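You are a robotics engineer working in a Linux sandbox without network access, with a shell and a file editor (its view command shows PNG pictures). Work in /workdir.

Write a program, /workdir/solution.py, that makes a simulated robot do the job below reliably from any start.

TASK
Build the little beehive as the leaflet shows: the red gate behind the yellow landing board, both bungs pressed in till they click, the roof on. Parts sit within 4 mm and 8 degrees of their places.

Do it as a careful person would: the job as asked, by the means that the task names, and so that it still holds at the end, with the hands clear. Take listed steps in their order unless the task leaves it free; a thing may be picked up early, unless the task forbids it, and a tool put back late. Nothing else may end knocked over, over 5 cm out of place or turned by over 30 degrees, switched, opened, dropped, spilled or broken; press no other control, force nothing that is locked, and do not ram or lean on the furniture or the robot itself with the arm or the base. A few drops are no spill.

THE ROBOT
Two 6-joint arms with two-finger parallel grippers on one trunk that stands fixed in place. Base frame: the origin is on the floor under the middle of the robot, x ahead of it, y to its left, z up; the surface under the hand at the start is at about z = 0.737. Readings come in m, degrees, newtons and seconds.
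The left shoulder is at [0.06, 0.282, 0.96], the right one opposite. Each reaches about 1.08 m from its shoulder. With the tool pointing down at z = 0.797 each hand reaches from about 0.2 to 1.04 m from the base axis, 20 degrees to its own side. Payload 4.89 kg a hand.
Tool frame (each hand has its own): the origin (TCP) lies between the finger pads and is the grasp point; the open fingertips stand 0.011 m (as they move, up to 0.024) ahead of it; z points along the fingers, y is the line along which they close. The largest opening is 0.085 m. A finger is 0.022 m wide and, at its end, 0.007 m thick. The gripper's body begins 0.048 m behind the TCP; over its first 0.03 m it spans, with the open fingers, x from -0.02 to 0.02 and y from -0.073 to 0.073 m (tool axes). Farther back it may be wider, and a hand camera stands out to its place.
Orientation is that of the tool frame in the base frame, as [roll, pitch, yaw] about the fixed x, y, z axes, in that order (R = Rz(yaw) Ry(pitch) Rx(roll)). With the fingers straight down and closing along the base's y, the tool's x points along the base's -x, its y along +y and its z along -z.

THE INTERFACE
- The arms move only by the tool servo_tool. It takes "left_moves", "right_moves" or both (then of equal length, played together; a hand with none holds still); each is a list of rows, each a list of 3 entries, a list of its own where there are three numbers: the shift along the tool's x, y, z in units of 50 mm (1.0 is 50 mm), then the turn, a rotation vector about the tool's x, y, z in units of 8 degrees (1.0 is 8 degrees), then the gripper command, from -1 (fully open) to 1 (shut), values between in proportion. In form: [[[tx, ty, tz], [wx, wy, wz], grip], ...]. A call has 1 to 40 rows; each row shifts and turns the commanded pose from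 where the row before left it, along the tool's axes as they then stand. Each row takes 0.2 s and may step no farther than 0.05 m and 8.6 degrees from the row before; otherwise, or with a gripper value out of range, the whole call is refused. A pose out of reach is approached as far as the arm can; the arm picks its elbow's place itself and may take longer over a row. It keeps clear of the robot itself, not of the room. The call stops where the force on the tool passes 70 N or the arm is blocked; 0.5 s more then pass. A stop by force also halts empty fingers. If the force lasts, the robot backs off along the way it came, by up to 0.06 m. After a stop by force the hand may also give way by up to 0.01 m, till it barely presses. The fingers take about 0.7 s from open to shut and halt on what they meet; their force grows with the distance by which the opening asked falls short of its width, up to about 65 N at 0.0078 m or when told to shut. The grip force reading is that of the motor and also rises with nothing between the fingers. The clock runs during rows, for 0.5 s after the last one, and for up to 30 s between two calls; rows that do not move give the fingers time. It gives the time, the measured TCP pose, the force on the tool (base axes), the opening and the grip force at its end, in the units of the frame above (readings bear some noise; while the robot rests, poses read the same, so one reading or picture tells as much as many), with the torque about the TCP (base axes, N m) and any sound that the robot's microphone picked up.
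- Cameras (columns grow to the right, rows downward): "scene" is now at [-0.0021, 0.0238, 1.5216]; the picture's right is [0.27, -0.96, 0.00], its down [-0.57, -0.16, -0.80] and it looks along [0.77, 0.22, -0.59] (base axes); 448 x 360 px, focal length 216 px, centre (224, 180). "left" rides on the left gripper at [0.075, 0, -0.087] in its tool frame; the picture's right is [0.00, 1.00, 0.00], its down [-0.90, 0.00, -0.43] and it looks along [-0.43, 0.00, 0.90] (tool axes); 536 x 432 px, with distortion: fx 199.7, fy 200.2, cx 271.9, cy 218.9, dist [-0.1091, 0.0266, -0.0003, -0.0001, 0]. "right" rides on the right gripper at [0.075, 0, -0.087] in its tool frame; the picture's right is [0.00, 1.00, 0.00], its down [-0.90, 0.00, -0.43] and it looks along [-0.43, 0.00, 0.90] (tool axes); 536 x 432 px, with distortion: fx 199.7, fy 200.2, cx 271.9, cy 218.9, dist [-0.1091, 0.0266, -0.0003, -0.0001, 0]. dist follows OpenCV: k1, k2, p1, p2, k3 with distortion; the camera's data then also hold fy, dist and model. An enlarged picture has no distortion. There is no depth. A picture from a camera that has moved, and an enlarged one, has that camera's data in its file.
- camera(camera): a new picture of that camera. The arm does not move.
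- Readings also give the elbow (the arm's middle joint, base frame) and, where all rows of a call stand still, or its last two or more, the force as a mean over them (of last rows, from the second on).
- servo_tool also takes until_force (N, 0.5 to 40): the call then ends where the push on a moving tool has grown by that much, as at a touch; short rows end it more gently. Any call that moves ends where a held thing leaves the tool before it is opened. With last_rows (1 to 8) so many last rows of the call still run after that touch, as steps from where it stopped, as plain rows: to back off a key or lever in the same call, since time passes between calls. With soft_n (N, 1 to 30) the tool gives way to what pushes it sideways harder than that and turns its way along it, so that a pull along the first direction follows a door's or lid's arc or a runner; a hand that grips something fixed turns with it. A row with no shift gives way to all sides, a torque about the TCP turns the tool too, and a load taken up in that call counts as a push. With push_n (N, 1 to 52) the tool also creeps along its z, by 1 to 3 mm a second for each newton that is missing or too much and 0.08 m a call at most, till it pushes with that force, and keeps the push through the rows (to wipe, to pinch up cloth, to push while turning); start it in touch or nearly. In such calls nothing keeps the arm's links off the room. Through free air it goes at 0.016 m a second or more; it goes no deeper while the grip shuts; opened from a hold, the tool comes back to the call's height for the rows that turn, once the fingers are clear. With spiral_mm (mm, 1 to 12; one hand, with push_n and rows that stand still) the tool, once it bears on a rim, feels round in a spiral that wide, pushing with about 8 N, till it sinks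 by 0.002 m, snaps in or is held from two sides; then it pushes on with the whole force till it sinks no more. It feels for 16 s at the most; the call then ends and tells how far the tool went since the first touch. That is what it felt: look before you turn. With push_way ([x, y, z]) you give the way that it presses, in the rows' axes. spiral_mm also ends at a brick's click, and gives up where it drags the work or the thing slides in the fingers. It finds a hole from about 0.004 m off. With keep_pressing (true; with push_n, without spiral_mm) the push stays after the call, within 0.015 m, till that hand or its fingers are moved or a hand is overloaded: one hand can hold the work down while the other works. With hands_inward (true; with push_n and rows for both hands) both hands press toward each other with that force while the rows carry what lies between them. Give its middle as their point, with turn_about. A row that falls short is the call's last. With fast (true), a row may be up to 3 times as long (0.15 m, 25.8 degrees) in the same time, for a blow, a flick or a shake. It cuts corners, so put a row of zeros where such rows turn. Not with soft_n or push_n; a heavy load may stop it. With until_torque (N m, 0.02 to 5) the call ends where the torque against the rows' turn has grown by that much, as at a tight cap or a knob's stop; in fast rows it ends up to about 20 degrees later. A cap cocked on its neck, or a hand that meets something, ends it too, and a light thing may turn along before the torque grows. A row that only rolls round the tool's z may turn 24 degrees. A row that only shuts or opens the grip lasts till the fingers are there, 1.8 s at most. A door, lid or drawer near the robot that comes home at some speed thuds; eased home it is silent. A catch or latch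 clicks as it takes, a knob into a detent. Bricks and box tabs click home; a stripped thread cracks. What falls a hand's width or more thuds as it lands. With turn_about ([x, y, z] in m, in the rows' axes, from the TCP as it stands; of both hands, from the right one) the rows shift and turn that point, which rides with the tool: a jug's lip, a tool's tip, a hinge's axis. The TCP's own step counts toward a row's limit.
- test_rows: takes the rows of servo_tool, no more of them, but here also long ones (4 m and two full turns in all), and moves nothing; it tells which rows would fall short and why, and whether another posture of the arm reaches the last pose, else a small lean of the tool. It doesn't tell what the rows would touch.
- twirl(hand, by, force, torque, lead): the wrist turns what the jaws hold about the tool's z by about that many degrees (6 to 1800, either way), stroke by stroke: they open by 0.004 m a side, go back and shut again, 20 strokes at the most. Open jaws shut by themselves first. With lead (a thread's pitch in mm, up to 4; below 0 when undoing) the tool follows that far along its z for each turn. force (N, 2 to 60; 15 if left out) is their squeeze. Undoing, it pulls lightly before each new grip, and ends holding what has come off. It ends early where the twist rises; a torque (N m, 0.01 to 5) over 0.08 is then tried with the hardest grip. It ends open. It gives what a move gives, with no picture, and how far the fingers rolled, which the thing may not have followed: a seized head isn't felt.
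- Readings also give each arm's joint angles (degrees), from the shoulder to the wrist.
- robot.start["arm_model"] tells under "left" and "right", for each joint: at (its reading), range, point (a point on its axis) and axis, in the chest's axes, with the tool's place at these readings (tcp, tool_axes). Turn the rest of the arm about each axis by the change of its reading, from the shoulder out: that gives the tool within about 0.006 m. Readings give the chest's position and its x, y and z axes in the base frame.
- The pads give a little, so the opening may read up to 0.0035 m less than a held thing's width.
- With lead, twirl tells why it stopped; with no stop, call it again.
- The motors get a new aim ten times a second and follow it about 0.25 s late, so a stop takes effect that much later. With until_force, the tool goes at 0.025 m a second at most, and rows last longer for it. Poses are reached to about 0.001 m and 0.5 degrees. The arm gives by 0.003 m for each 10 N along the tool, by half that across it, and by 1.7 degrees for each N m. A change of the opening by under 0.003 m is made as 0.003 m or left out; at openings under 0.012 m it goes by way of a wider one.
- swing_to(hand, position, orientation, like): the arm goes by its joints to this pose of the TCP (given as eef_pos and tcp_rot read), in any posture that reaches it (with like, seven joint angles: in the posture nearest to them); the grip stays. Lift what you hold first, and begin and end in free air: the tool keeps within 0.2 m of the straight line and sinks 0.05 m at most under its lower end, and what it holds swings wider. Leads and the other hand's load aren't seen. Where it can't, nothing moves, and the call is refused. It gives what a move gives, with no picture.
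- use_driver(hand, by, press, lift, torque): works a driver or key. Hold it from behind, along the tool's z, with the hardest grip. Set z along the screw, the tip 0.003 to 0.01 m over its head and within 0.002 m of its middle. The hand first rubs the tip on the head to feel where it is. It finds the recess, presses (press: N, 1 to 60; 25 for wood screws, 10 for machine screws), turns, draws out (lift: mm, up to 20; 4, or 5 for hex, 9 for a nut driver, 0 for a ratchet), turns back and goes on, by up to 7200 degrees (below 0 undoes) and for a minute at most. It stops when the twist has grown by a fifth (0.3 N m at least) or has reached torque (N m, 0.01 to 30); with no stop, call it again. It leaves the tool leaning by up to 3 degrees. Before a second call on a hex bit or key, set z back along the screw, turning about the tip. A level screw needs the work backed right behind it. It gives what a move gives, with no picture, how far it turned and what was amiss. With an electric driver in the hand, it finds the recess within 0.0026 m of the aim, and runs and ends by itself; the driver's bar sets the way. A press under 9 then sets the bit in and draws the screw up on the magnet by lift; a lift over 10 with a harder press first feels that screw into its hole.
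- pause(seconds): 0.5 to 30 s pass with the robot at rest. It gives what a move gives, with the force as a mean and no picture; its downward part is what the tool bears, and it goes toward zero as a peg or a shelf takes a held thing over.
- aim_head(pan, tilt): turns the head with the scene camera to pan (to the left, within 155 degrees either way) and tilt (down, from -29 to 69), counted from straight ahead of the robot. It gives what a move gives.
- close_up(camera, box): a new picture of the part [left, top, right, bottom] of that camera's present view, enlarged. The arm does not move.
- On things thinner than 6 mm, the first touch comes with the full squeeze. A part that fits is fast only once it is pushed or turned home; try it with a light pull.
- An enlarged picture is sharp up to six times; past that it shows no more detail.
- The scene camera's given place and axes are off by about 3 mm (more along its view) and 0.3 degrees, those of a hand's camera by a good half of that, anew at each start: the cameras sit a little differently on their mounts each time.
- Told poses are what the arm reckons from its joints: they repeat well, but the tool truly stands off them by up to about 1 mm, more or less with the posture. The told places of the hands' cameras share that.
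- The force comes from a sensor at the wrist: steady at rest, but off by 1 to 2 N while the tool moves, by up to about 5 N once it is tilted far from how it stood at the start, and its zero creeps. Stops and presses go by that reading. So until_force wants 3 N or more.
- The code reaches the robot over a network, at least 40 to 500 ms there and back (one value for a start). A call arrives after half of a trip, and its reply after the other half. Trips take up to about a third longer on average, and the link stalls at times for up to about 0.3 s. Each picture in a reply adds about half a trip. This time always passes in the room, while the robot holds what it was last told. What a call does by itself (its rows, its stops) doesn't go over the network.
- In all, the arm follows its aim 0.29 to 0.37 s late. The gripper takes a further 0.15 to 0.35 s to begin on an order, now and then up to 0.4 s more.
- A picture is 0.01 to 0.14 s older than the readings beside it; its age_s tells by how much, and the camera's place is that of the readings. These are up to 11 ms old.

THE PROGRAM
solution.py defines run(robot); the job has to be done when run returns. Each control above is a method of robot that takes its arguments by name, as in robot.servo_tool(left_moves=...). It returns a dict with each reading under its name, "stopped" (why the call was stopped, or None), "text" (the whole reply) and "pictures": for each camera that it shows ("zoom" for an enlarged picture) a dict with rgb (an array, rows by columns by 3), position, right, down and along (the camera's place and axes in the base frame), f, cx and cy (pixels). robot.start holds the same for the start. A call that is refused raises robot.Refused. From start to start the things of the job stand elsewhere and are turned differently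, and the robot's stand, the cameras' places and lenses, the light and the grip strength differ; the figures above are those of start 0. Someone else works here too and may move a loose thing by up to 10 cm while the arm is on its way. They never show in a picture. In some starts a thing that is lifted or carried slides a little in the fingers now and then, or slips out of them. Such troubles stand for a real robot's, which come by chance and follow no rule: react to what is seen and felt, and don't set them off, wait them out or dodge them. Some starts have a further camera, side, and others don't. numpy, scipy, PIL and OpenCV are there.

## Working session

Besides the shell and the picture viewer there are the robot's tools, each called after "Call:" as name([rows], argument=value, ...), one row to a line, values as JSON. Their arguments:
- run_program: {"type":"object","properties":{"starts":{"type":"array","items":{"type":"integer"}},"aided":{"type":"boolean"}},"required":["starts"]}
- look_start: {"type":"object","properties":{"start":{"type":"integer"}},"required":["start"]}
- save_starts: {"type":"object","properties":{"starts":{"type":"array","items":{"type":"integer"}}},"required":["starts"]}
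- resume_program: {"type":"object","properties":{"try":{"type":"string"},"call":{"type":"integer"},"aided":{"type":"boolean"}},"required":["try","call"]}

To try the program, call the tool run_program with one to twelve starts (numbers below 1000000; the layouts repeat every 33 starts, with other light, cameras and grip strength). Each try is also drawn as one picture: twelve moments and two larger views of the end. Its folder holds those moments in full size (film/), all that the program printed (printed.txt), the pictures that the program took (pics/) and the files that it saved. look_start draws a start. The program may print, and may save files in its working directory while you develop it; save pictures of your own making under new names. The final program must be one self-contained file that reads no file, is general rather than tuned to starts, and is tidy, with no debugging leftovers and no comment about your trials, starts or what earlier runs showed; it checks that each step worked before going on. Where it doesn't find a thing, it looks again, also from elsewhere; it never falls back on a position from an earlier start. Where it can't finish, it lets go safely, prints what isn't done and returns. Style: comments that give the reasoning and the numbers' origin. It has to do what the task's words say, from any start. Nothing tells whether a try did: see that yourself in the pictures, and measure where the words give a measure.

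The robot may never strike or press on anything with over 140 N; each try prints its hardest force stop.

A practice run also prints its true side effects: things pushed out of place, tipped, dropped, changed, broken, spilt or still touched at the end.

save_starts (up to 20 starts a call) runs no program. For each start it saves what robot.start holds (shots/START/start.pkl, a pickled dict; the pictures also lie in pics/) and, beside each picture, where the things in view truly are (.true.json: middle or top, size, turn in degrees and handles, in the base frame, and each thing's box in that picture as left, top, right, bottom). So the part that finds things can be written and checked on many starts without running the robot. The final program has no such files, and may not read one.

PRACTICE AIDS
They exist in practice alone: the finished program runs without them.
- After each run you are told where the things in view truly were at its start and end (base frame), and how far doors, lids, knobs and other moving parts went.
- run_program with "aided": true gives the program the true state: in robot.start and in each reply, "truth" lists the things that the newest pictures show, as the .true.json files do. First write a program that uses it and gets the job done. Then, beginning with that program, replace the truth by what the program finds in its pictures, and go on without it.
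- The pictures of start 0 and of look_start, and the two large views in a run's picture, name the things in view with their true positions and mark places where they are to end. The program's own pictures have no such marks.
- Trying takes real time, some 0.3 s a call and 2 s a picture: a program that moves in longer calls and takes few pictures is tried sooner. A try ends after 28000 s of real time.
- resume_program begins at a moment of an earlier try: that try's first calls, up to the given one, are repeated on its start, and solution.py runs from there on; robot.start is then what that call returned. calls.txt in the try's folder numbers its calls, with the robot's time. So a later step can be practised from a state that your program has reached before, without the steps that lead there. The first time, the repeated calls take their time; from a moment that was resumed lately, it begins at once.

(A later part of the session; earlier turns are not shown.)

View /workdir/tmp/m.png

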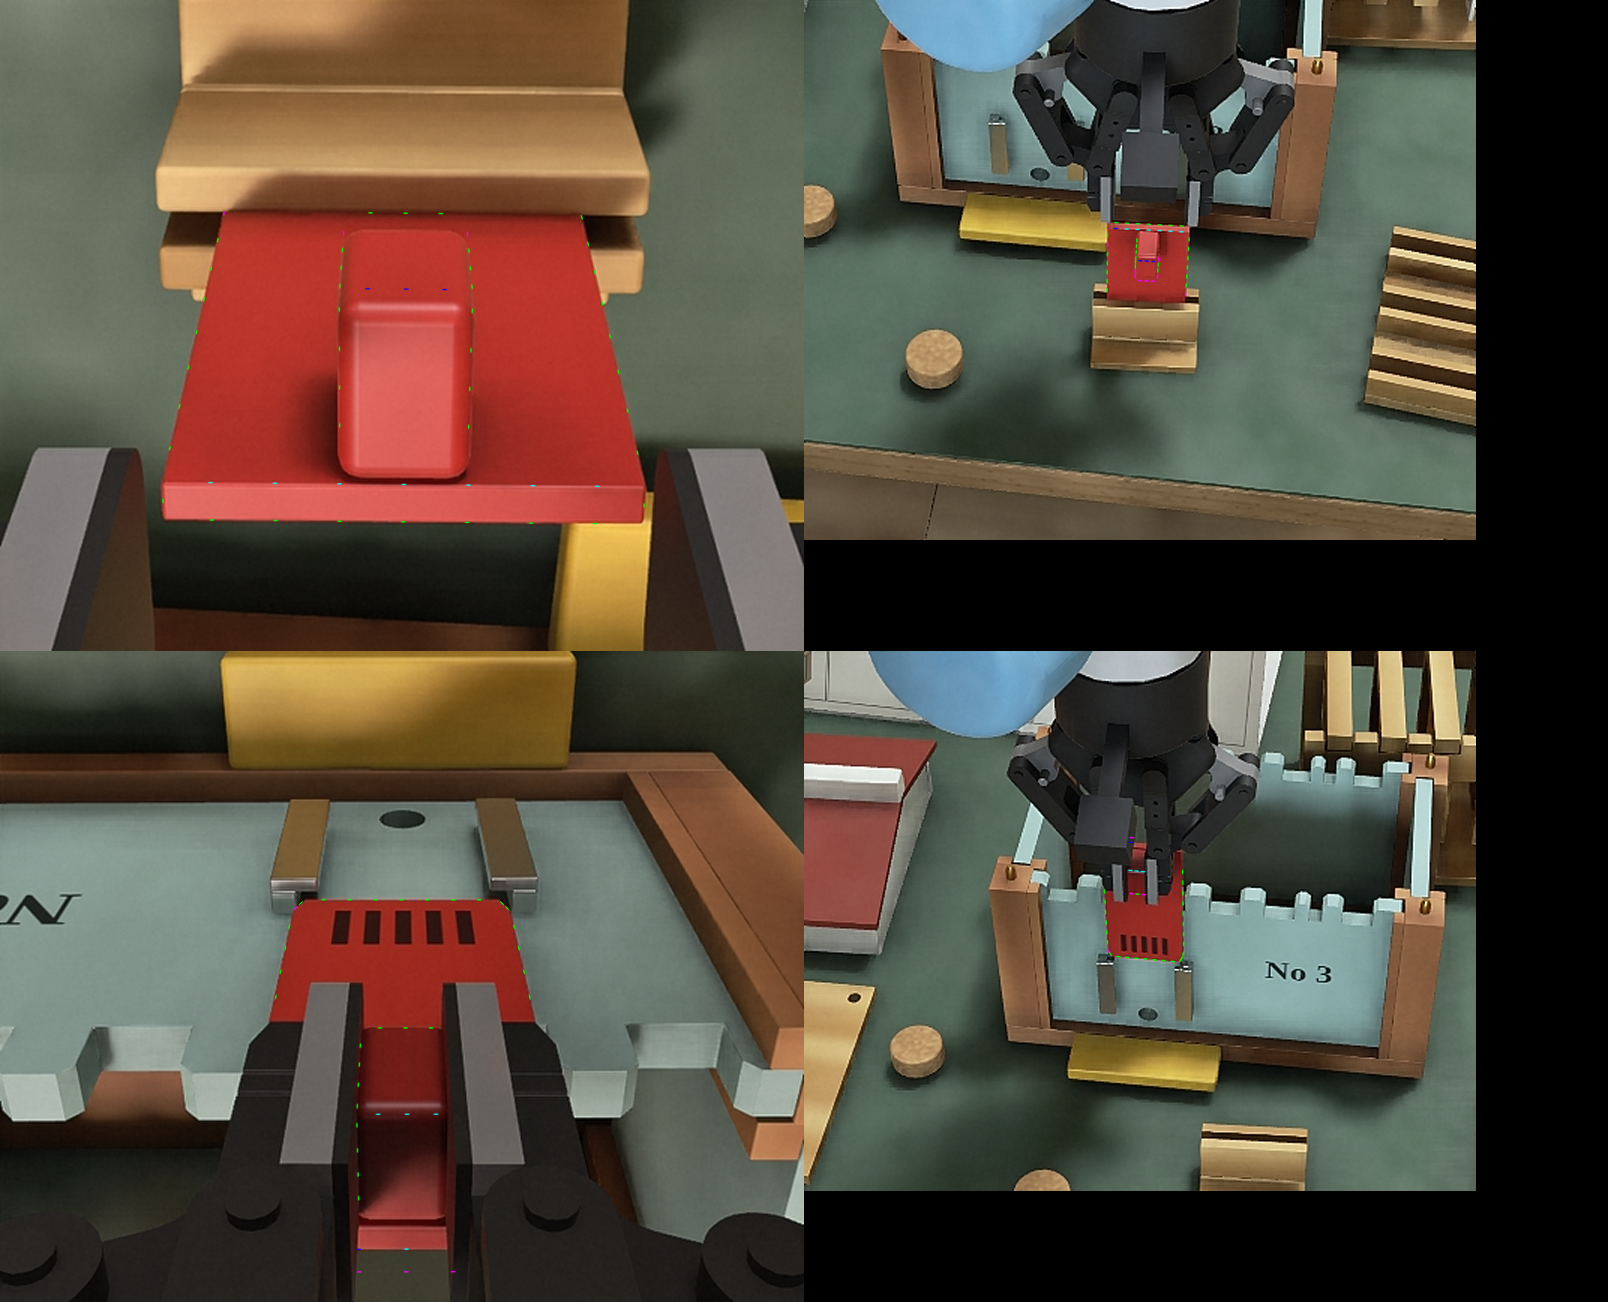

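```bash
cd /workdir && ls && wc -l src/*.py dev/*.py && cat src/10_geometry.py src/20_parts.py
```

```text
dev
mont.py
pics
runs
shots
solution.py
src
start0
tmp
   240 src/10_geometry.py
   148 src/20_parts.py
    41 src/25_hand.py
   279 src/30_vision.py
   239 src/35_search.py
   141 src/40_reach.py
    98 src/50_grasps.py
   183 src/60_robot.py
   178 src/70_room.py
   248 src/80_planner.py
   216 src/90_job.py
     9 dev/build.py
    29 dev/common.py
    43 dev/debug.py
    69 dev/dims.py
    13 dev/dims2.py
     9 dev/ed.py
    40 dev/faces.py
    50 dev/mini.py
    35 dev/reach.py
     8 dev/show.py
     7 dev/t_dbg.py
    19 dev/t_search.py
    30 dev/tools.py
    13 dev/x_collect.py
  2385 total
import collections
import functools
import heapq
import itertools

import cv2
import numpy as np
from scipy import ndimage
from scipy.spatial import ConvexHull
from scipy.spatial.transform import Rotation

MM = 0.001
UP = np.array([0.0, 0.0, 1.0])


# ----------------------------------------------------------------------------
# Poses (4 x 4 matrices, metres; angles in degrees unless said otherwise)
# ----------------------------------------------------------------------------

def turn(axis, degrees):
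    """A turn about the x, y or z axis."""
    i = "xyz".index(axis)
    j, k = (i + 1) % 3, (i + 2) % 3
    c, s = np.cos(np.radians(degrees)), np.sin(np.radians(degrees))
    T = np.eye(4)
    T[j, j], T[j, k], T[k, j], T[k, k] = c, -s, s, c
    return T


def shift(x=0.0, y=0.0, z=0.0):
    T = np.eye(4)
    T[:3, 3] = x, y, z
    return T


def pose_of(R, p):
    T = np.eye(4)
    T[:3, :3], T[:3, 3] = R, p
    return T


def inverse(T):
    return np.linalg.inv(T)


def apply(T, points):
    return np.asarray(points) @ T[:3, :3].T + T[:3, 3]


def unit(v):
    return v / np.maximum(np.linalg.norm(v, axis=-1, keepdims=True), 1e-12)


def dots(a, b):
    return np.einsum("...i,...i->...", a, b)


def frame_along(z, x=(0.6, 0.8, 0.01)):
    """A rotation matrix with this z axis, and its x axis as near as may be to the one given."""
    z = unit(np.asarray(z, float))
    y = unit(np.cross(z, x))
    return np.c_[np.cross(y, z), y, z]


def nudge(step, pivot):
    """The motion for a step [shift, rotation vector in radians] about a pivot."""
    R = Rotation.from_rotvec(step[3:]).as_matrix()
    return pose_of(R, pivot + step[:3] - R @ pivot)


def step_between(A, B, pivot):
    """The step about a pivot that takes pose A to pose B."""
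    M = B @ inverse(A)
    return np.r_[apply(M, pivot) - pivot, Rotation.from_matrix(M[:3, :3]).as_rotvec()]


def apart(A, B, point=(0, 0, 0)):
    """How far two poses differ: (metres at a point of theirs, degrees)."""
    step = step_between(A, B, apply(A, point))
    return np.linalg.norm(step[:3]), np.degrees(np.linalg.norm(step[3:]))


def line(A, B, metres, degrees=7.0):
    """Poses on the straight way from A (left out) to B, in steps no longer than given."""
    step = step_between(A, B, A[:3, 3])
    far, angle = apart(A, B)
    n = int(max(1, np.ceil(far / metres), np.ceil(angle / degrees)))
    return np.array([nudge(step * (i + 1) / n, A[:3, 3]) @ A for i in range(n)])


def heading(T):
    return np.degrees(np.arctan2(T[1, 0], T[0, 0]))


def spread(across, up, tilt, yaw):
    """Standard deviations of a step, from millimetres and degrees."""
    return np.r_[across * MM, across * MM, up * MM, np.radians([tilt, tilt, yaw])]


# ----------------------------------------------------------------------------
# Shapes: unions of convex solids, with sampled edges for the cameras and
# boxes for the clearance checks. They are written down in millimetres.
# ----------------------------------------------------------------------------

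class Solid:
    """The convex solid between two rings of corners."""

    def __init__(self, ring_a, ring_b, colour, bevel=0.0):
        n = len(ring_a)
        self.corners = np.vstack([ring_a, ring_b]) * MM
        self.colour, self.bevel = colour, bevel * MM
        faces = [[i, (i + 1) % n, n + (i + 1) % n, n + i] for i in range(n)]
        faces += [list(range(n)), list(range(n, 2 * n))]
        planes = []
        for face in faces:
            ring = self.corners[face]
            middle = ring.mean(0)
            normal = unit(np.cross(ring - middle, np.roll(ring, -1, 0) - middle).sum(0))
            normal *= np.sign(normal @ (middle - self.corners.mean(0)))
            planes.append(np.r_[normal, -normal @ middle])
        self.planes = np.array(planes)
        self.edges = []  # (corner, corner, face, face)
        for i in range(n):
            j = (i + 1) % n
            self.edges += [(i, j, i, n), (n + i, n + j, i, n + 1), (j, n + j, i, j)]

    def holds(self, points):
        return (points @ self.planes[:, :3].T + self.planes[:, 3]).max(-1) < 0


def prism(outline, axis, low, high, colour, bevel=0.0):
    """A convex outline (in the two other axes, in xyz order) drawn out along an axis."""
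    outline = np.array(outline, float)
    rings = [np.insert(outline, "xyz".index(axis), level, axis=1) for level in (low, high)]
    return Solid(*rings, colour, bevel)


def box(x, y, z, colour, bevel=0.0):
    outline = [(x[0], y[0]), (x[1], y[0]), (x[1], y[1]), (x[0], y[1])]
    return prism(outline, "z", z[0], z[1], colour, bevel)


def circle(x, y, z, radius, sides):
    a = np.arange(sides) * 2 * np.pi / sides
    return np.c_[x + radius * np.cos(a), y + radius * np.sin(a), np.full(sides, float(z))]


def both(half):
    return -half, half


def block(x, y, z):
    """A clearance box as (pose, half sizes)."""
    ends = np.array([x, y, z], float) * MM
    return shift(*ends.mean(1)), np.abs(ends[:, 1] - ends[:, 0]) / 2


SHARP, SMOOTH, JOINT, RIM = range(4)  # kinds of edge
COLOURS = ("wood", "cedar", "cork", "yellow", "red", "maroon", "green", "pale", "white", "steel", "dark")


class Shape:
    def __init__(self, solids, blocks, holes=(), with_edges=True):
        """holes are (x, y, z, radius, +1 or -1): round rims in a face that looks up or down."""
        self.solids = solids
        self.block_poses = np.array([b[0] for b in blocks])
        self.block_halves = np.array([b[1] for b in blocks])
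        self.corners = np.vstack([s.corners for s in solids])
        self.low, self.high = self.corners.min(0), self.corners.max(0)
        self.middle = (self.low + self.high) / 2
        self.radius = np.linalg.norm(self.corners - self.middle, axis=1).max()
        self.planes = np.vstack([s.planes for s in solids])
        self.first_planes = np.cumsum([0] + [len(s.planes) for s in solids[:-1]])
        if not with_edges:
            return
        table = np.vstack([self._edge_samples(s) for s in solids] + [self._rim_samples(*h) for h in holes])
        self.points, self.tangents, self.normals_a, self.normals_b = np.split(table[:, :12], 4, axis=1)
        self.kinds, self.colours = table[:, 12].astype(int), table[:, 13].astype(int)
        self.bevels, self.lengths = table[:, 14], table[:, 15]

    def _edge_samples(self, solid):
        rows = []
        for i, j, f, g in solid.edges:
            a, b = solid.corners[i], solid.corners[j]
            na, nb = solid.planes[f, :3], solid.planes[g, :3]
            length = np.linalg.norm(b - a)
            # The errors along one edge go together, so a long edge gets only
            # as many samples as the root of its length.
            count = max(1, int(1.2 * np.sqrt(length / MM) - 0.5))
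            kind = SMOOTH if na @ nb > 0.8 else SHARP
            for k in range(count):
                rows.append([*(a + (b - a) * (k + 0.75) / (count + 0.5)), *((b - a) / length), *na, *nb,
                             kind, COLOURS.index(solid.colour), solid.bevel, length / count])
        rows = np.array(rows)
        p, na, nb = rows[:, :3], rows[:, 6:9], rows[:, 9:12]
        cos = dots(na, nb)[:, None]
        on_a, on_b = unit(nb - cos * na), unit(na - cos * nb)  # along each face, past the edge
        keep = np.ones(len(rows), bool)
        for other in self.solids:
            if other is not solid:
                # Where another solid carries a face on, the edge shows only as a change of colour.
                joined = (other.holds(p + 0.2 * MM * on_a - 0.02 * MM * na)
                          | other.holds(p + 0.2 * MM * on_b - 0.02 * MM * nb))
                rows[joined, 12] = JOINT
                if other.colour == solid.colour:
                    keep &= ~joined
        return rows[keep]

    def _rim_samples(self, x, y, z, radius, facing):
        count = 8 + int(radius)
        ring = circle(x, y, z, radius, count) * MM
        inward = unit(np.array([x, y, z]) * MM - ring)
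        rest = [RIM, COLOURS.index(self.solids[0].colour), 0.0, 2 * np.pi * radius * MM / count]
        return np.c_[ring, np.cross(inward, UP), np.tile(facing * UP, (count, 1)), inward, np.tile(rest, (count, 1))]

    def entries(self, eye, points):
        """For each point and solid: after what share of the way from the eye (own frame) the solid is met."""
        at_eye = self.planes[:, :3] @ eye + self.planes[:, 3]
        rate = (points - eye) @ self.planes[:, :3].T
        crossing = -at_eye / np.where(np.abs(rate) < 1e-12, 1e-12, rate)
        enter = np.maximum.reduceat(np.where(rate < 0, crossing, 0.0), self.first_planes, axis=1)
        leave = np.minimum.reduceat(np.where(rate < 0, np.inf, crossing), self.first_planes, axis=1)
        return np.where(np.maximum(enter, 0) < leave, enter, np.inf)

    def hides(self, eye, points):
        """Which of the points (own frame) lie behind this shape, seen from the eye."""
        hidden = np.zeros(len(points), bool)
        near = np.linalg.norm(np.cross(unit(points - eye), self.middle - eye), axis=1) < self.radius
        if near.any():
            hidden[near] = (self.entries(eye, points[near]) < 1).any(1)
        return hidden

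    def rests(self):
        """The turns in which the shape can lie on a level top: one for each large face of its hull."""
        hull = ConvexHull(self.corners)
        a, b, c = self.corners[hull.simplices].transpose(1, 0, 2)
        normals, which = np.unique(hull.equations[:, :3].round(2), axis=0, return_inverse=True)
        areas = np.bincount(which.ravel(), np.linalg.norm(np.cross(b - a, c - a), axis=1))
        return np.array([frame_along(-n).T for n in normals[areas > 0.2 * areas.max()]])


# ----------------------------------------------------------------------------
# The kit. Sizes in millimetres, measured from close-ups of the parts. Every
# part has its axes as in the finished hive: x along it (the feeder at +x),
# the landing board toward -y, z up.
# ----------------------------------------------------------------------------

SIGNS = (-1, 1)
FRAME_NOTCHES = (-87, -56, -25, 6, 37)
EXCLUDER_NOTCH, FEEDER_NOTCH = 57.8, 81.2
GATE_X = -40
BUNG_X = 75
FLOOR_TOP, POST_TOP, PIN_TOP = 18, 133, 142
CROWN_TOP = 7.5


def floor_shape():
    solids = [box(both(128), both(75), (3.8, FLOOR_TOP), "cedar"), box(both(118), both(65), (0, 3.8), "cedar"),
              box((GATE_X - 45, GATE_X + 45), (-105, -75), (8, FLOOR_TOP), "yellow", 1.5)]
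    blocks = [block(both(128), both(75), (0, FLOOR_TOP)), block((GATE_X - 45, GATE_X + 45), (-105, -75), (8, FLOOR_TOP))]
    for i, j in itertools.product(SIGNS, SIGNS):
        # A post is a core and three lips, which leave a groove for each of two walls.
        for x, y in (((106, 128), (53, 75)), ((100, 106), (66.5, 75)),
                     ((100, 108.5), (47, 55.5)), ((119.5, 128), (47, 53))):
            solids.append(box(i * np.array(x), j * np.array(y), (FLOOR_TOP, POST_TOP), "cedar"))
        pin = i * 117, j * 64
        solids.append(Solid(circle(*pin, POST_TOP, 3.1, 8), circle(*pin, PIN_TOP, 2, 8), "wood"))
        blocks += [block((i * 100, i * 128), (j * 47, j * 75), (FLOOR_TOP, POST_TOP)),
                   block((pin[0] - 3, pin[0] + 3), (pin[1] - 3, pin[1] + 3), (POST_TOP, PIN_TOP))]
    return Shape(solids, blocks)


def eased(half, top):
    """A board's outline with its two lower corners cut off."""
    return [(-half + 2, 0), (half - 2, 0), (half, 5), (half, top), (-half, top), (-half, 5)]


def end_wall_shape():
    return Shape([prism(eased(52, 115), "x", -5, 5, "pale")], [block(both(5), both(52), (0, 115))])


def long_wall_shape(numbered):
    solids = [prism(eased(105, 102), "y", -5, 5, "pale")]
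    blocks = [block(both(105), both(5), (0, 115))]
    notches = [(x, 8.7) for x in FRAME_NOTCHES] + [(EXCLUDER_NOTCH, 3.7), (FEEDER_NOTCH, 8.7)]
    starts, ends = [-105] + [x + half for x, half in notches], [x - half for x, half in notches] + [105]
    for a, b in zip(starts, ends):
        right = [(b, 115)] if b == 105 else [(b, 112), (b - 3, 115)]
        left = [(a, 115)] if a == -105 else [(a + 3, 115), (a, 112)]
        solids.append(prism([(a, 102), (b, 102)] + right + left, "y", -5, 5, "pale"))
    if numbered:  # the two rails that the gate runs in
        for i in SIGNS:
            solids += [box((GATE_X + i * 22.5, GATE_X + i * 28), (-10.1, -5), (17, 60), "steel", 0.5),
                       box((GATE_X + i * 18, GATE_X + i * 28), (-13.1, -10.1), (17, 60), "steel", 0.5)]
            blocks.append(block((GATE_X + i * 18, GATE_X + i * 28), (-13.1, -5), (17, 60)))
    return Shape(solids, blocks)


def gate_shape():
    return Shape([prism(eased(22, 90), "y", -2, 2, "red"), box(both(6), (-20, -2), (68, 86), "red", 1.5)],
                 [block(both(22), both(2), (0, 90)), block(both(6), (-20, -2), (68, 86))])


def frame_shape():
    """Hanging parts have their origin in their top face."""
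    solids = [box(both(8), both(65.5), (-12, 0), "wood", 0.5), box(both(5), both(43), (-98, -92.5), "wood", 0.5),
              box(both(1.5), both(43), (-92.5, -12), "yellow")]
    solids += [box(both(8), (j * 43, j * 54.5), (-98, -12), "wood", 0.5) for j in SIGNS]
    return Shape(solids, [block(both(8), both(65.5), (-12, 0)), block(both(8), both(54.5), (-98, -12))])


def excluder_shape():
    return Shape([box(both(3), both(65.5), (-12, 0), "white", 0.5), box(both(1.5), both(54), (-110, -12), "white", 0.5)],
                 [block(both(3), both(65.5), (-12, 0)), block(both(1.5), both(54), (-110, -12))])


def feeder_shape():
    solids = [box(both(17), both(47), (-98, 0), "green", 2.0)]
    for j in SIGNS:
        solids += [box(both(8), (j * 47, j * 65.5), (-12, 0), "green", 0.5),
                   box(both(8), (j * 47, j * 54.5), (-32, -12), "green", 0.5)]
    return Shape(solids, [block(both(17), both(47), (-98, 0)), block(both(8), both(65.5), (-12, 0)),
                          block(both(8), both(54.5), (-32, -12))])


def crown_shape():
    holes = [(i * 117, j * 64, 3.8) for i in SIGNS for j in SIGNS] + [(i * BUNG_X, 0, 11.3) for i in SIGNS]
    return Shape([box(both(128), both(75), (0, CROWN_TOP), "wood"), box(both(35), both(7), (CROWN_TOP, 24), "cedar", 1.5)],
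                 [block(both(128), both(75), (0, CROWN_TOP)), block(both(35), both(7), (CROWN_TOP, 24))],
                 [(x, y, z, radius, facing) for x, y, radius in holes for z, facing in ((CROWN_TOP, 1), (0, -1))])


def bung_shape():
    return Shape([Solid(circle(0, 0, 7, 16, 24), circle(0, 0, 20, 16, 24), "cork"),
                  Solid(circle(0, 0, 0, 10.5, 12), circle(0, 0, 7, 11, 12), "cork")],
                 [(turn("z", a) @ shift(z=10 * MM), np.array([14.8, 6.2, 10]) * MM) for a in (0, 45, 90, 135)])


def roof_shape():
    solids = [prism([(-82, 0), (82, 0), (82, 36.5), (0, 63.4), (-82, 36.5)], "x", -134.7, 134.7, "white"),
              box(both(143), both(8), (66, 83), "white", 1.5)]
    blocks = [block(both(135), both(82), (0, 37)), block(both(143), both(8), (66, 83))]
    for j in SIGNS:
        solids.append(prism([(0, 63.4), (j * 93, 33), (j * 94, 37.3), (0, 68.2)], "x", -143, 143, "maroon"))
        blocks.append((shift(0, j * 45 * MM, 46 * MM) @ turn("x", -j * 18), np.array([143, 50, 7]) * MM))
    return Shape(solids, blocks)


def wall_rack_shape():
    solids = [box(both(125), both(57), (0, 8), "wood", 1.0)]
    solids += [box(both(125), (y - 3, y + 3), (8, 24), "wood", 1.0) for y in (-53.5, -36.5, -8.5, 8.5, 36.5, 53.5)]
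    return Shape(solids, [block(both(125), both(57), (0, 24))])


RACK_NOTCHES = (-102, -68, -34, 0, 34, 66, 106)  # five frames, the excluder, the feeder


def frame_rack_shape():
    solids = [box((-124, 136), both(66), (0, 8), "wood", 0.5)]
    blocks = [block((-124, 136), both(66), (0, 8))]
    halves = [9.3] * 5 + [4.5, 9.3]
    starts = [-124] + [x + half for x, half in zip(RACK_NOTCHES, halves)]
    ends = [x - half for x, half in zip(RACK_NOTCHES, halves)] + [136]
    for j in SIGNS:
        y = j * 56, j * 66
        solids.append(box((-124, 136), y, (92, 114), "wood"))
        solids += [box(x, y, (114, 122), "wood") for x in zip(starts, ends)]
        solids += [box(x, y, (8, 92), "wood", 0.5) for x in ((-124, -112), (124, 136))]
        blocks.append(block((-124, 136), y, (8, 122)))
    return Shape(solids, blocks)


def stand_shape():
    solids = [box(both(30), both(25), (0, 5), "wood", 0.5), box(both(30), both(8), (5, 8), "wood", 0.5)]
    solids += [box(both(30), (j * 2.5, j * 8), (8, 36), "wood", 0.5) for j in SIGNS]
    return Shape(solids, [block(both(30), both(25), (0, 5)), block(both(30), both(8), (5, 36))])


def leaflet_shape():
    """An A3 card that leans back by 30 degrees on a foot."""
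    card = prism([(0, 0), (2, 0), (157, 262), (155, 262)], "x", -211, 211, "white")
    return Shape([card], [(shift(0, 81 * MM, 131 * MM) @ turn("x", -30.6), np.array([216, 10, 160]) * MM),
                          block(both(216), (0, 170), (0, 5))])


def place(x=0.0, y=0.0, z=0.0, yaw=0.0):
    return shift(x * MM, y * MM, z * MM) @ turn("z", yaw)
```

```bash
cd /workdir && cat src/25_hand.py src/30_vision.py
```

```text
# ----------------------------------------------------------------------------
# The hand, in the tool frame
# ----------------------------------------------------------------------------

WIDEST = 85 * MM


def tip_reach(opening):
    """How far the fingertips stand ahead of the TCP: they swing on 57 mm links, from 24 mm shut to 11 mm open."""
    link = 57 * MM
    return 24 * MM - 0.93 * (link - np.sqrt(link ** 2 - (opening / 2 - 5 * MM) ** 2))


@functools.lru_cache(maxsize=None)
def hand_shape(millimetres):
    """The hand at an opening. A pad is 7 mm thick; from 5 mm behind its tip a 6 mm backing lies on it."""
    gap, tip = millimetres / 2, tip_reach(millimetres * MM) / MM
    pads = [(both(11), (j * gap, j * (gap + 7)), (tip - 38, tip)) for j in SIGNS]
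    rest = [(both(20), both(min(75, gap + 60)), (-100, -48)),
            (both(37), both(37), (-145, -98)),  # the body
            ((66, 98), both(15), (-112, -78)), ((37, 70), both(6), (-122, -98)),  # the camera and its bracket
            ((-55, -30), both(18), (-116, -80))]  # a box on the far side
    for j in SIGNS:
        rest += [(both(7.5), (j * (gap + 7), j * (gap + 11.5)), (tip - 8, tip - 5)),
                 (both(7.5), (j * (gap + 7), j * (gap + 13)), (tip - 38, tip - 8)),
                 (both(14), (j * gap, j * (gap + 31)), (tip - 50, tip - 38)),
                 (both(20), (j * gap * 0.75, j * min(75, gap + 46)), (-48, tip - 50))]
    # The camera looks out of its own housing, so that must not hide anything from it.
    solids = [box(*sizes, "dark") for sizes in pads + rest[:2] + rest[4:]]
    return Shape(solids, [block(*sizes) for sizes in pads + rest], with_edges=False)


def fingertips_shape(opening):
    """The pads' tips, by which a hand's camera learns how it sits on its mount."""
    gap, tip = opening / MM / 2, tip_reach(opening) / MM
    half = [(11, tip - 37.5), (11, tip - 4), (9.8, tip - 1.2), (7, tip)]
    outline = half + [(-x, z) for x, z in half[::-1]]
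    solids = [prism(outline, "y", j * gap, j * (gap + 7), "dark") for j in SIGNS]
    return Shape(solids, [block(both(11), both(gap + 7), (tip - 37.5, tip))])


# ----------------------------------------------------------------------------
# Seeing: the shapes' edges are laid over the pictures and fitted to them
# ----------------------------------------------------------------------------

class Thing:
    """A rigid thing in the room, as far as it is known."""

    def __init__(self, name, shape, pose=None):
        self.name, self.shape, self.pose = name, shape, pose
        self.carrier = None  # the rack, hive or arm that it moves with
        self.fallen = False  # whether it may lie any way up

    @property
    def middle(self):
        return apply(self.pose, self.shape.middle)

    @property
    def corners(self):
        return apply(self.pose, self.shape.corners)


def ramp(x, zero, one):
    return np.clip((x - zero) / (one - zero), 0, 1)


def likeness(rgb, colour):
    """0 to 1: how well pixels suit a material.

    Log ratios of the channels do not change with brightness, and the ramps
    leave room for about 0.1 of colour cast.
    """
    level = np.log(rgb.astype(np.float32) + 6)
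    r, b = level[..., 0] - level[..., 1], level[..., 2] - level[..., 1]
    if colour in ("wood", "cork"):
        return ramp(r, 0.0, 0.1) * ramp(r, 0.85, 0.65) * ramp(r - b, 0.15, 0.3)
    if colour == "cedar":
        return ramp(r, 0.1, 0.22) * ramp(r + b, 0.65, 0.45)
    if colour == "yellow":
        return ramp(r, -0.1, 0.0) * ramp(r + b, -0.35, -0.55)
    if colour in ("red", "maroon"):
        return ramp(r, 0.35, 0.55) * ramp(r + 1.5 * b, 0.15, 0.35)
    if colour == "green":
        return ramp(r, -0.15, -0.35) * ramp(b, -0.15, -0.35)
    if colour == "pale":
        return ramp(r, 0.1, 0.0) * ramp(r, -0.65, -0.45) * ramp(b, -0.4, -0.22)
    if colour in ("white", "steel"):
        return ramp(np.hypot(r, b), 0.5, 0.3)
    return ramp(level[..., 1], 5.2, 4.8)


class View:
    """One picture without distortion, with its camera's pose (x right, y down, z along)."""

    def __init__(self, picture, pose, doubt, robot_parts=()):
        """Views that share the object `doubt` (the spread of their pose) are corrected together."""
        self.rgb = np.ascontiguousarray(picture["rgb"]).astype(np.float32)
        self.height, self.width = self.rgb.shape[:2]
        self.f = picture["f"]
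        self.centre = np.array([picture["cx"], picture["cy"]]) - 0.5  # OpenCV counts from a pixel's middle
        self.pose, self.told, self.doubt, self.robot_parts = pose, pose, doubt, list(robot_parts)
        # The root evens out the contrast of edges in light and in shade.
        self.tones = cv2.GaussianBlur(np.sqrt(self.rgb + 4), (0, 0), 0.7)
        self.maps = {}

    @property
    def eye(self):
        return self.pose[:3, 3]

    def colour_map(self, colour):
        if colour not in self.maps:
            self.maps[colour] = likeness(self.rgb, colour)
        return self.maps[colour]

    def project(self, points):
        """Pixels and depths of points."""
        local = (points - self.eye) @ self.pose[:3, :3]
        depth = np.maximum(local[..., 2], 1e-4)
        return local[..., :2] / depth[..., None] * self.f + self.centre, depth

    def on_level(self, pixels, z):
        """Where the pixels' rays meet a height."""
        flat = (np.asarray(pixels, float) - self.centre) / self.f
        rays = np.concatenate([flat, np.ones_like(flat[..., :1])], -1) @ self.pose[:3, :3].T
        return self.eye + rays * ((z - self.eye[2]) / np.minimum(rays[..., 2:], -1e-3))

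    def inside(self, pixels, border):
        return ((pixels > border) & (pixels < np.array([self.width, self.height]) - 1 - border)).all(-1)


def sample(image, pixels):
    pixels = pixels.astype(np.float32)
    return cv2.remap(image, pixels[..., 0], pixels[..., 1], cv2.INTER_LINEAR, borderMode=cv2.BORDER_REPLICATE)


class Outline:
    """The samples of a thing's edges that one view should show."""

    STEP = 0.5  # pixels between the probes across an edge

    def __init__(self, thing, view, others=()):
        shape, R = thing.shape, thing.pose[:3, :3]
        eye = apply(inverse(thing.pose), view.eye)
        to_eye = unit(eye - shape.points)
        face_a, face_b = dots(shape.normals_a, to_eye), dots(shape.normals_b, to_eye)
        border = (face_a > 0) != (face_b > 0)
        crease = np.minimum(face_a, face_b) > 0.12  # a face seen flatter than this merges with the border
        wanted = np.choose(shape.kinds, [border | crease, border, np.maximum(face_a, face_b) > 0.12, face_a > 0.3])
        index = np.flatnonzero(wanted)
        index = index[view.inside(view.project(apply(thing.pose, shape.points[index]))[0], 4)]
        outward = unit(shape.normals_a + shape.normals_b)
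        lifted = shape.points + 0.3 * MM * (to_eye + outward * (shape.kinds != JOINT)[:, None])
        index = index[~shape.hides(eye, lifted[index])]
        for other in [*others, *view.robot_parts]:
            if other is not thing and other.pose is not None and len(index):
                back = inverse(other.pose)
                index = index[~other.shape.hides(apply(back, view.eye), apply(back @ thing.pose, lifted[index]))]
        kinds, outward, tangents = shape.kinds[index], outward[index], shape.tangents[index]
        sideways = unit(np.cross(tangents, to_eye[index]))
        away = np.where((kinds == RIM)[:, None], shape.normals_b[index], outward)
        sideways *= np.where(dots(sideways, away) < 0, -1, 1)[:, None]
        # A rounded edge shows where the line of sight grazes the rounding.
        bevels = np.where(kinds == SHARP, shape.bevels[index], 0.0)[:, None]
        grazed = np.where(border[index, None], sideways, outward)
        points = shape.points[index] + bevels * (grazed - np.sqrt(2) * outward)

        self.thing, self.view, self.index = thing, view, index
        self.border = (border[index] & (kinds != JOINT)) | (kinds == RIM)
        self.colours, self.lengths = shape.colours[index], shape.lengths[index]
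        self.weights = np.where(self.border, 1.0, np.where(bevels[:, 0] > 0, 0.1, 0.5))
        self.points = apply(thing.pose, points)
        self.pixels, depth = view.project(self.points)
        # The picture of an edge is the plane through the eye and the edge.
        plane = sideways @ R.T
        across = (plane @ view.pose[:3, :3])[:, :2]
        self.normals = unit(across)
        self.scale = view.f / depth / np.maximum(np.linalg.norm(across, axis=1), 1e-6)  # pixels a metre
        self.plane = plane

    def __len__(self):
        return len(self.index)

    def rates(self, pivot):
        """Metres that each sample moves across its edge for a step about the pivot."""
        return np.c_[self.plane, np.cross(self.points - pivot, self.plane)]

    def probe(self, reach):
        """Edge strength (0 to 1) and raw slope at offsets across each edge, out to `reach` pixels."""
        count = int(reach / self.STEP) + 6
        offsets = np.arange(-count, count + 1) * self.STEP
        grid = self.pixels[:, None] + offsets[None, :, None] * self.normals[:, None]
        along = 1.5 * (self.normals[:, ::-1] * [1, -1])[:, None]
        left, middle, right = (sample(self.view.tones, grid + k * along) for k in (-1, 0, 1))
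        slope = np.linalg.norm(np.gradient((left + middle + right) / 3, self.STEP, axis=1), axis=2)
        aslant = np.linalg.norm(right - left, axis=2) / 3  # large where an edge runs another way
        clean = np.maximum(slope - 1.5 * aslant, 0)
        strength = clean ** 2 / (clean ** 2 + 0.3 ** 2)  # grain gives slopes of about 0.1
        within = sample(self.view.rgb, grid - 2.0 * self.normals[:, None])
        for colour in np.unique(self.colours[self.border]):
            rows = self.border & (self.colours == colour)
            strength[rows] *= 0.15 + 0.85 * likeness(within[rows], COLOURS[colour])
        return offsets, strength * self.view.inside(grid, 1), slope

    def match(self, tolerance):
        """For each sample: metres to the likeliest edge near it, and the trust in that (0 to 1)."""
        width = np.maximum(tolerance * self.scale, 0.7)[:, None]
        offsets, strength, slope = self.probe(min(3 * width.max(), 40))
        before, here, after = slope[:, :-2], slope[:, 1:-1], slope[:, 2:]
        peak = (here > before) & (here >= after)
        # Sharpening leaves a faint echo on both sides of a strong edge.
        peak &= here > 0.4 * ndimage.maximum_filter1d(slope, 13, axis=1)[:, 1:-1]
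        place = offsets[1:-1] + self.STEP * 0.5 * (before - after) / np.minimum(before - 2 * here + after, -1e-6)
        trust = np.where(peak, strength[:, 1:-1] * np.exp(-0.5 * np.minimum((place / width) ** 2, 50)), 0)
        rows, best = np.arange(len(self)), trust.argmax(1)
        trust = trust[rows, best]
        return np.where(trust > 0, place[rows, best], 0) / self.scale, trust


def outlines(things, views, others):
    found = (Outline(thing, view, [*things, *(o for o in others if o not in things)])
             for thing in things for view in views)
    return [outline for outline in found if len(outline)]


def agreement(things, views, others, tolerance=0.7 * MM):
    """(share of the things' visible borders that the pictures bear out, length of these borders)."""
    seen = total = 0.0
    for outline in outlines(things, views, others):
        lengths = outline.lengths * outline.border
        seen += lengths @ ramp(outline.match(tolerance)[1], 0.1, 0.4)
        total += lengths.sum()
    return seen / max(total, 1e-9), total


def move_things(things, motion):
    for thing in things:
        thing.pose = motion @ thing.pose


def put(things, pose):
    """Move things as one body so that the first has this pose."""
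    move_things(things, pose @ inverse(things[0].pose))


def align(things, views, others, doubt, rng):
    """Shift things as one body to where their edges suit the pictures best.

    This is a random search that narrows down, so that it is not caught by the
    nearest of several parallel edges as a plain fit would be.
    """
    found = outlines(things, views, others)
    if not found:
        return
    pivot = things[0].middle
    rates = np.vstack([o.rates(pivot) for o in found]) * doubt
    weights = np.concatenate([o.weights for o in found])
    reach = 2.5 * np.percentile(np.linalg.norm(rates, axis=1), 90) + MM
    cells = np.linspace(-reach, reach, 161)
    cell = cells[1] - cells[0]
    table = []
    for o in found:
        offsets, strength, _ = o.probe(min(reach * o.scale.max(), 120))
        strength = ndimage.maximum_filter1d(strength, 1 + int(cell * np.median(o.scale) / o.STEP), axis=1)
        columns = np.rint((cells * o.scale[:, None] - offsets[0]) / o.STEP).astype(int)
        table.append(np.take_along_axis(strength, np.clip(columns, 0, len(offsets) - 1), axis=1))
    table = np.vstack(table)
    rows = rng.permutation(len(table))[:500]
    table, rates, weights = table[rows], rates[rows] / cell, weights[rows] / weights[rows].sum()
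    steps = np.vstack([np.zeros(6), rng.normal(size=(1500, 6))])
    for width in (0.3, 0.2, 0.13, 0.08, 0.05, 0.03):
        blur = max(width * 32, 0.4 * MM / cell)  # 32 cells are one standard deviation
        kernel = -0.5 * (np.arange(-int(3 * blur), int(3 * blur) + 1) / blur) ** 2
        soft = np.exp(ndimage.grey_dilation(np.log(table + 1e-3), structure=kernel[None]))
        soft[:, [0, -1]] = 0
        columns = np.clip(np.rint(steps @ rates.T + 80).astype(int), 0, 160)
        scores = soft[np.arange(len(soft)), columns] @ weights - 0.003 * (steps ** 2).sum(1)
        best = steps[np.argsort(-scores)[:40]]
        steps = np.vstack([best, np.repeat(best, 20, 0) + width * rng.normal(size=(800, 6))])
    move_things(things, nudge(best[0] * doubt, pivot))


def align_view(view, things, others, millimetres, rng):
    """Shift a view, rather than the things, to where they suit it best."""
    before = things[0].pose
    align(things, [view], others, spread(millimetres, millimetres, 0.01, 0.01), rng)
    move_things([*things, view], before @ inverse(things[0].pose))


def refine(bodies, views, others, tolerances=(1.5, 1.0, 0.6, 0.4, 0.3), expected=None, fixed_views=False):
    """Least-squares fit of bodies, each (things, spread), and of the views' own poses.

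    The spreads hold each body near its `expected` pose (by default the present
    one). Tolerances are in millimetres. Returns the covariance of the bodies' steps.
    """
    rigs = list({id(v.doubt): [w for w in views if w.doubt is v.doubt] for v in views}.values())
    groups = [things for things, _ in bodies] + rigs
    doubts = np.concatenate([doubt for _, doubt in bodies] + [rig[0].doubt * (1e-3 if fixed_views else 1) for rig in rigs])
    priors = list(expected or [things[0].pose for things, _ in bodies])
    priors += [rig[0].pose if fixed_views else rig[0].told for rig in rigs]
    everything = list(dict.fromkeys([*others, *(t for things, _ in bodies for t in things)]))
    for tolerance in tolerances:
        pivots = [things[0].middle for things, _ in bodies] + [rig[0].eye.copy() for rig in rigs]
        normal = np.diag(doubts ** -2.0)
        pull = np.concatenate([step_between(g[0].pose, prior, pivot)
                               for g, prior, pivot in zip(groups, priors, pivots)]) / doubts ** 2
        for (i, (things, _)), (j, rig) in itertools.product(enumerate(bodies), enumerate(rigs, len(bodies))):
            slots = np.r_[6 * i:6 * i + 6, 6 * j:6 * j + 6]
            for o in outlines(things, rig, everything):
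                miss, trust = o.match(tolerance * MM)
                # An edge is found to about 0.4 pixels, and the shapes are right to about 0.2 mm.
                weights = trust * o.weights / ((0.4 / o.scale) ** 2 + (0.2 * MM) ** 2)
                rates = np.c_[o.rates(pivots[i]), -o.rates(pivots[j])]
                normal[np.ix_(slots, slots)] += rates.T @ (rates * weights[:, None])
                pull[slots] += rates.T @ (weights * miss)
        steps = np.linalg.solve(normal, pull).reshape(-1, 6)
        for group, step, pivot in zip(groups, steps, pivots):
            move_things(group, nudge(step, pivot))
    return np.linalg.inv(normal)[:6 * len(bodies), :6 * len(bodies)]
```

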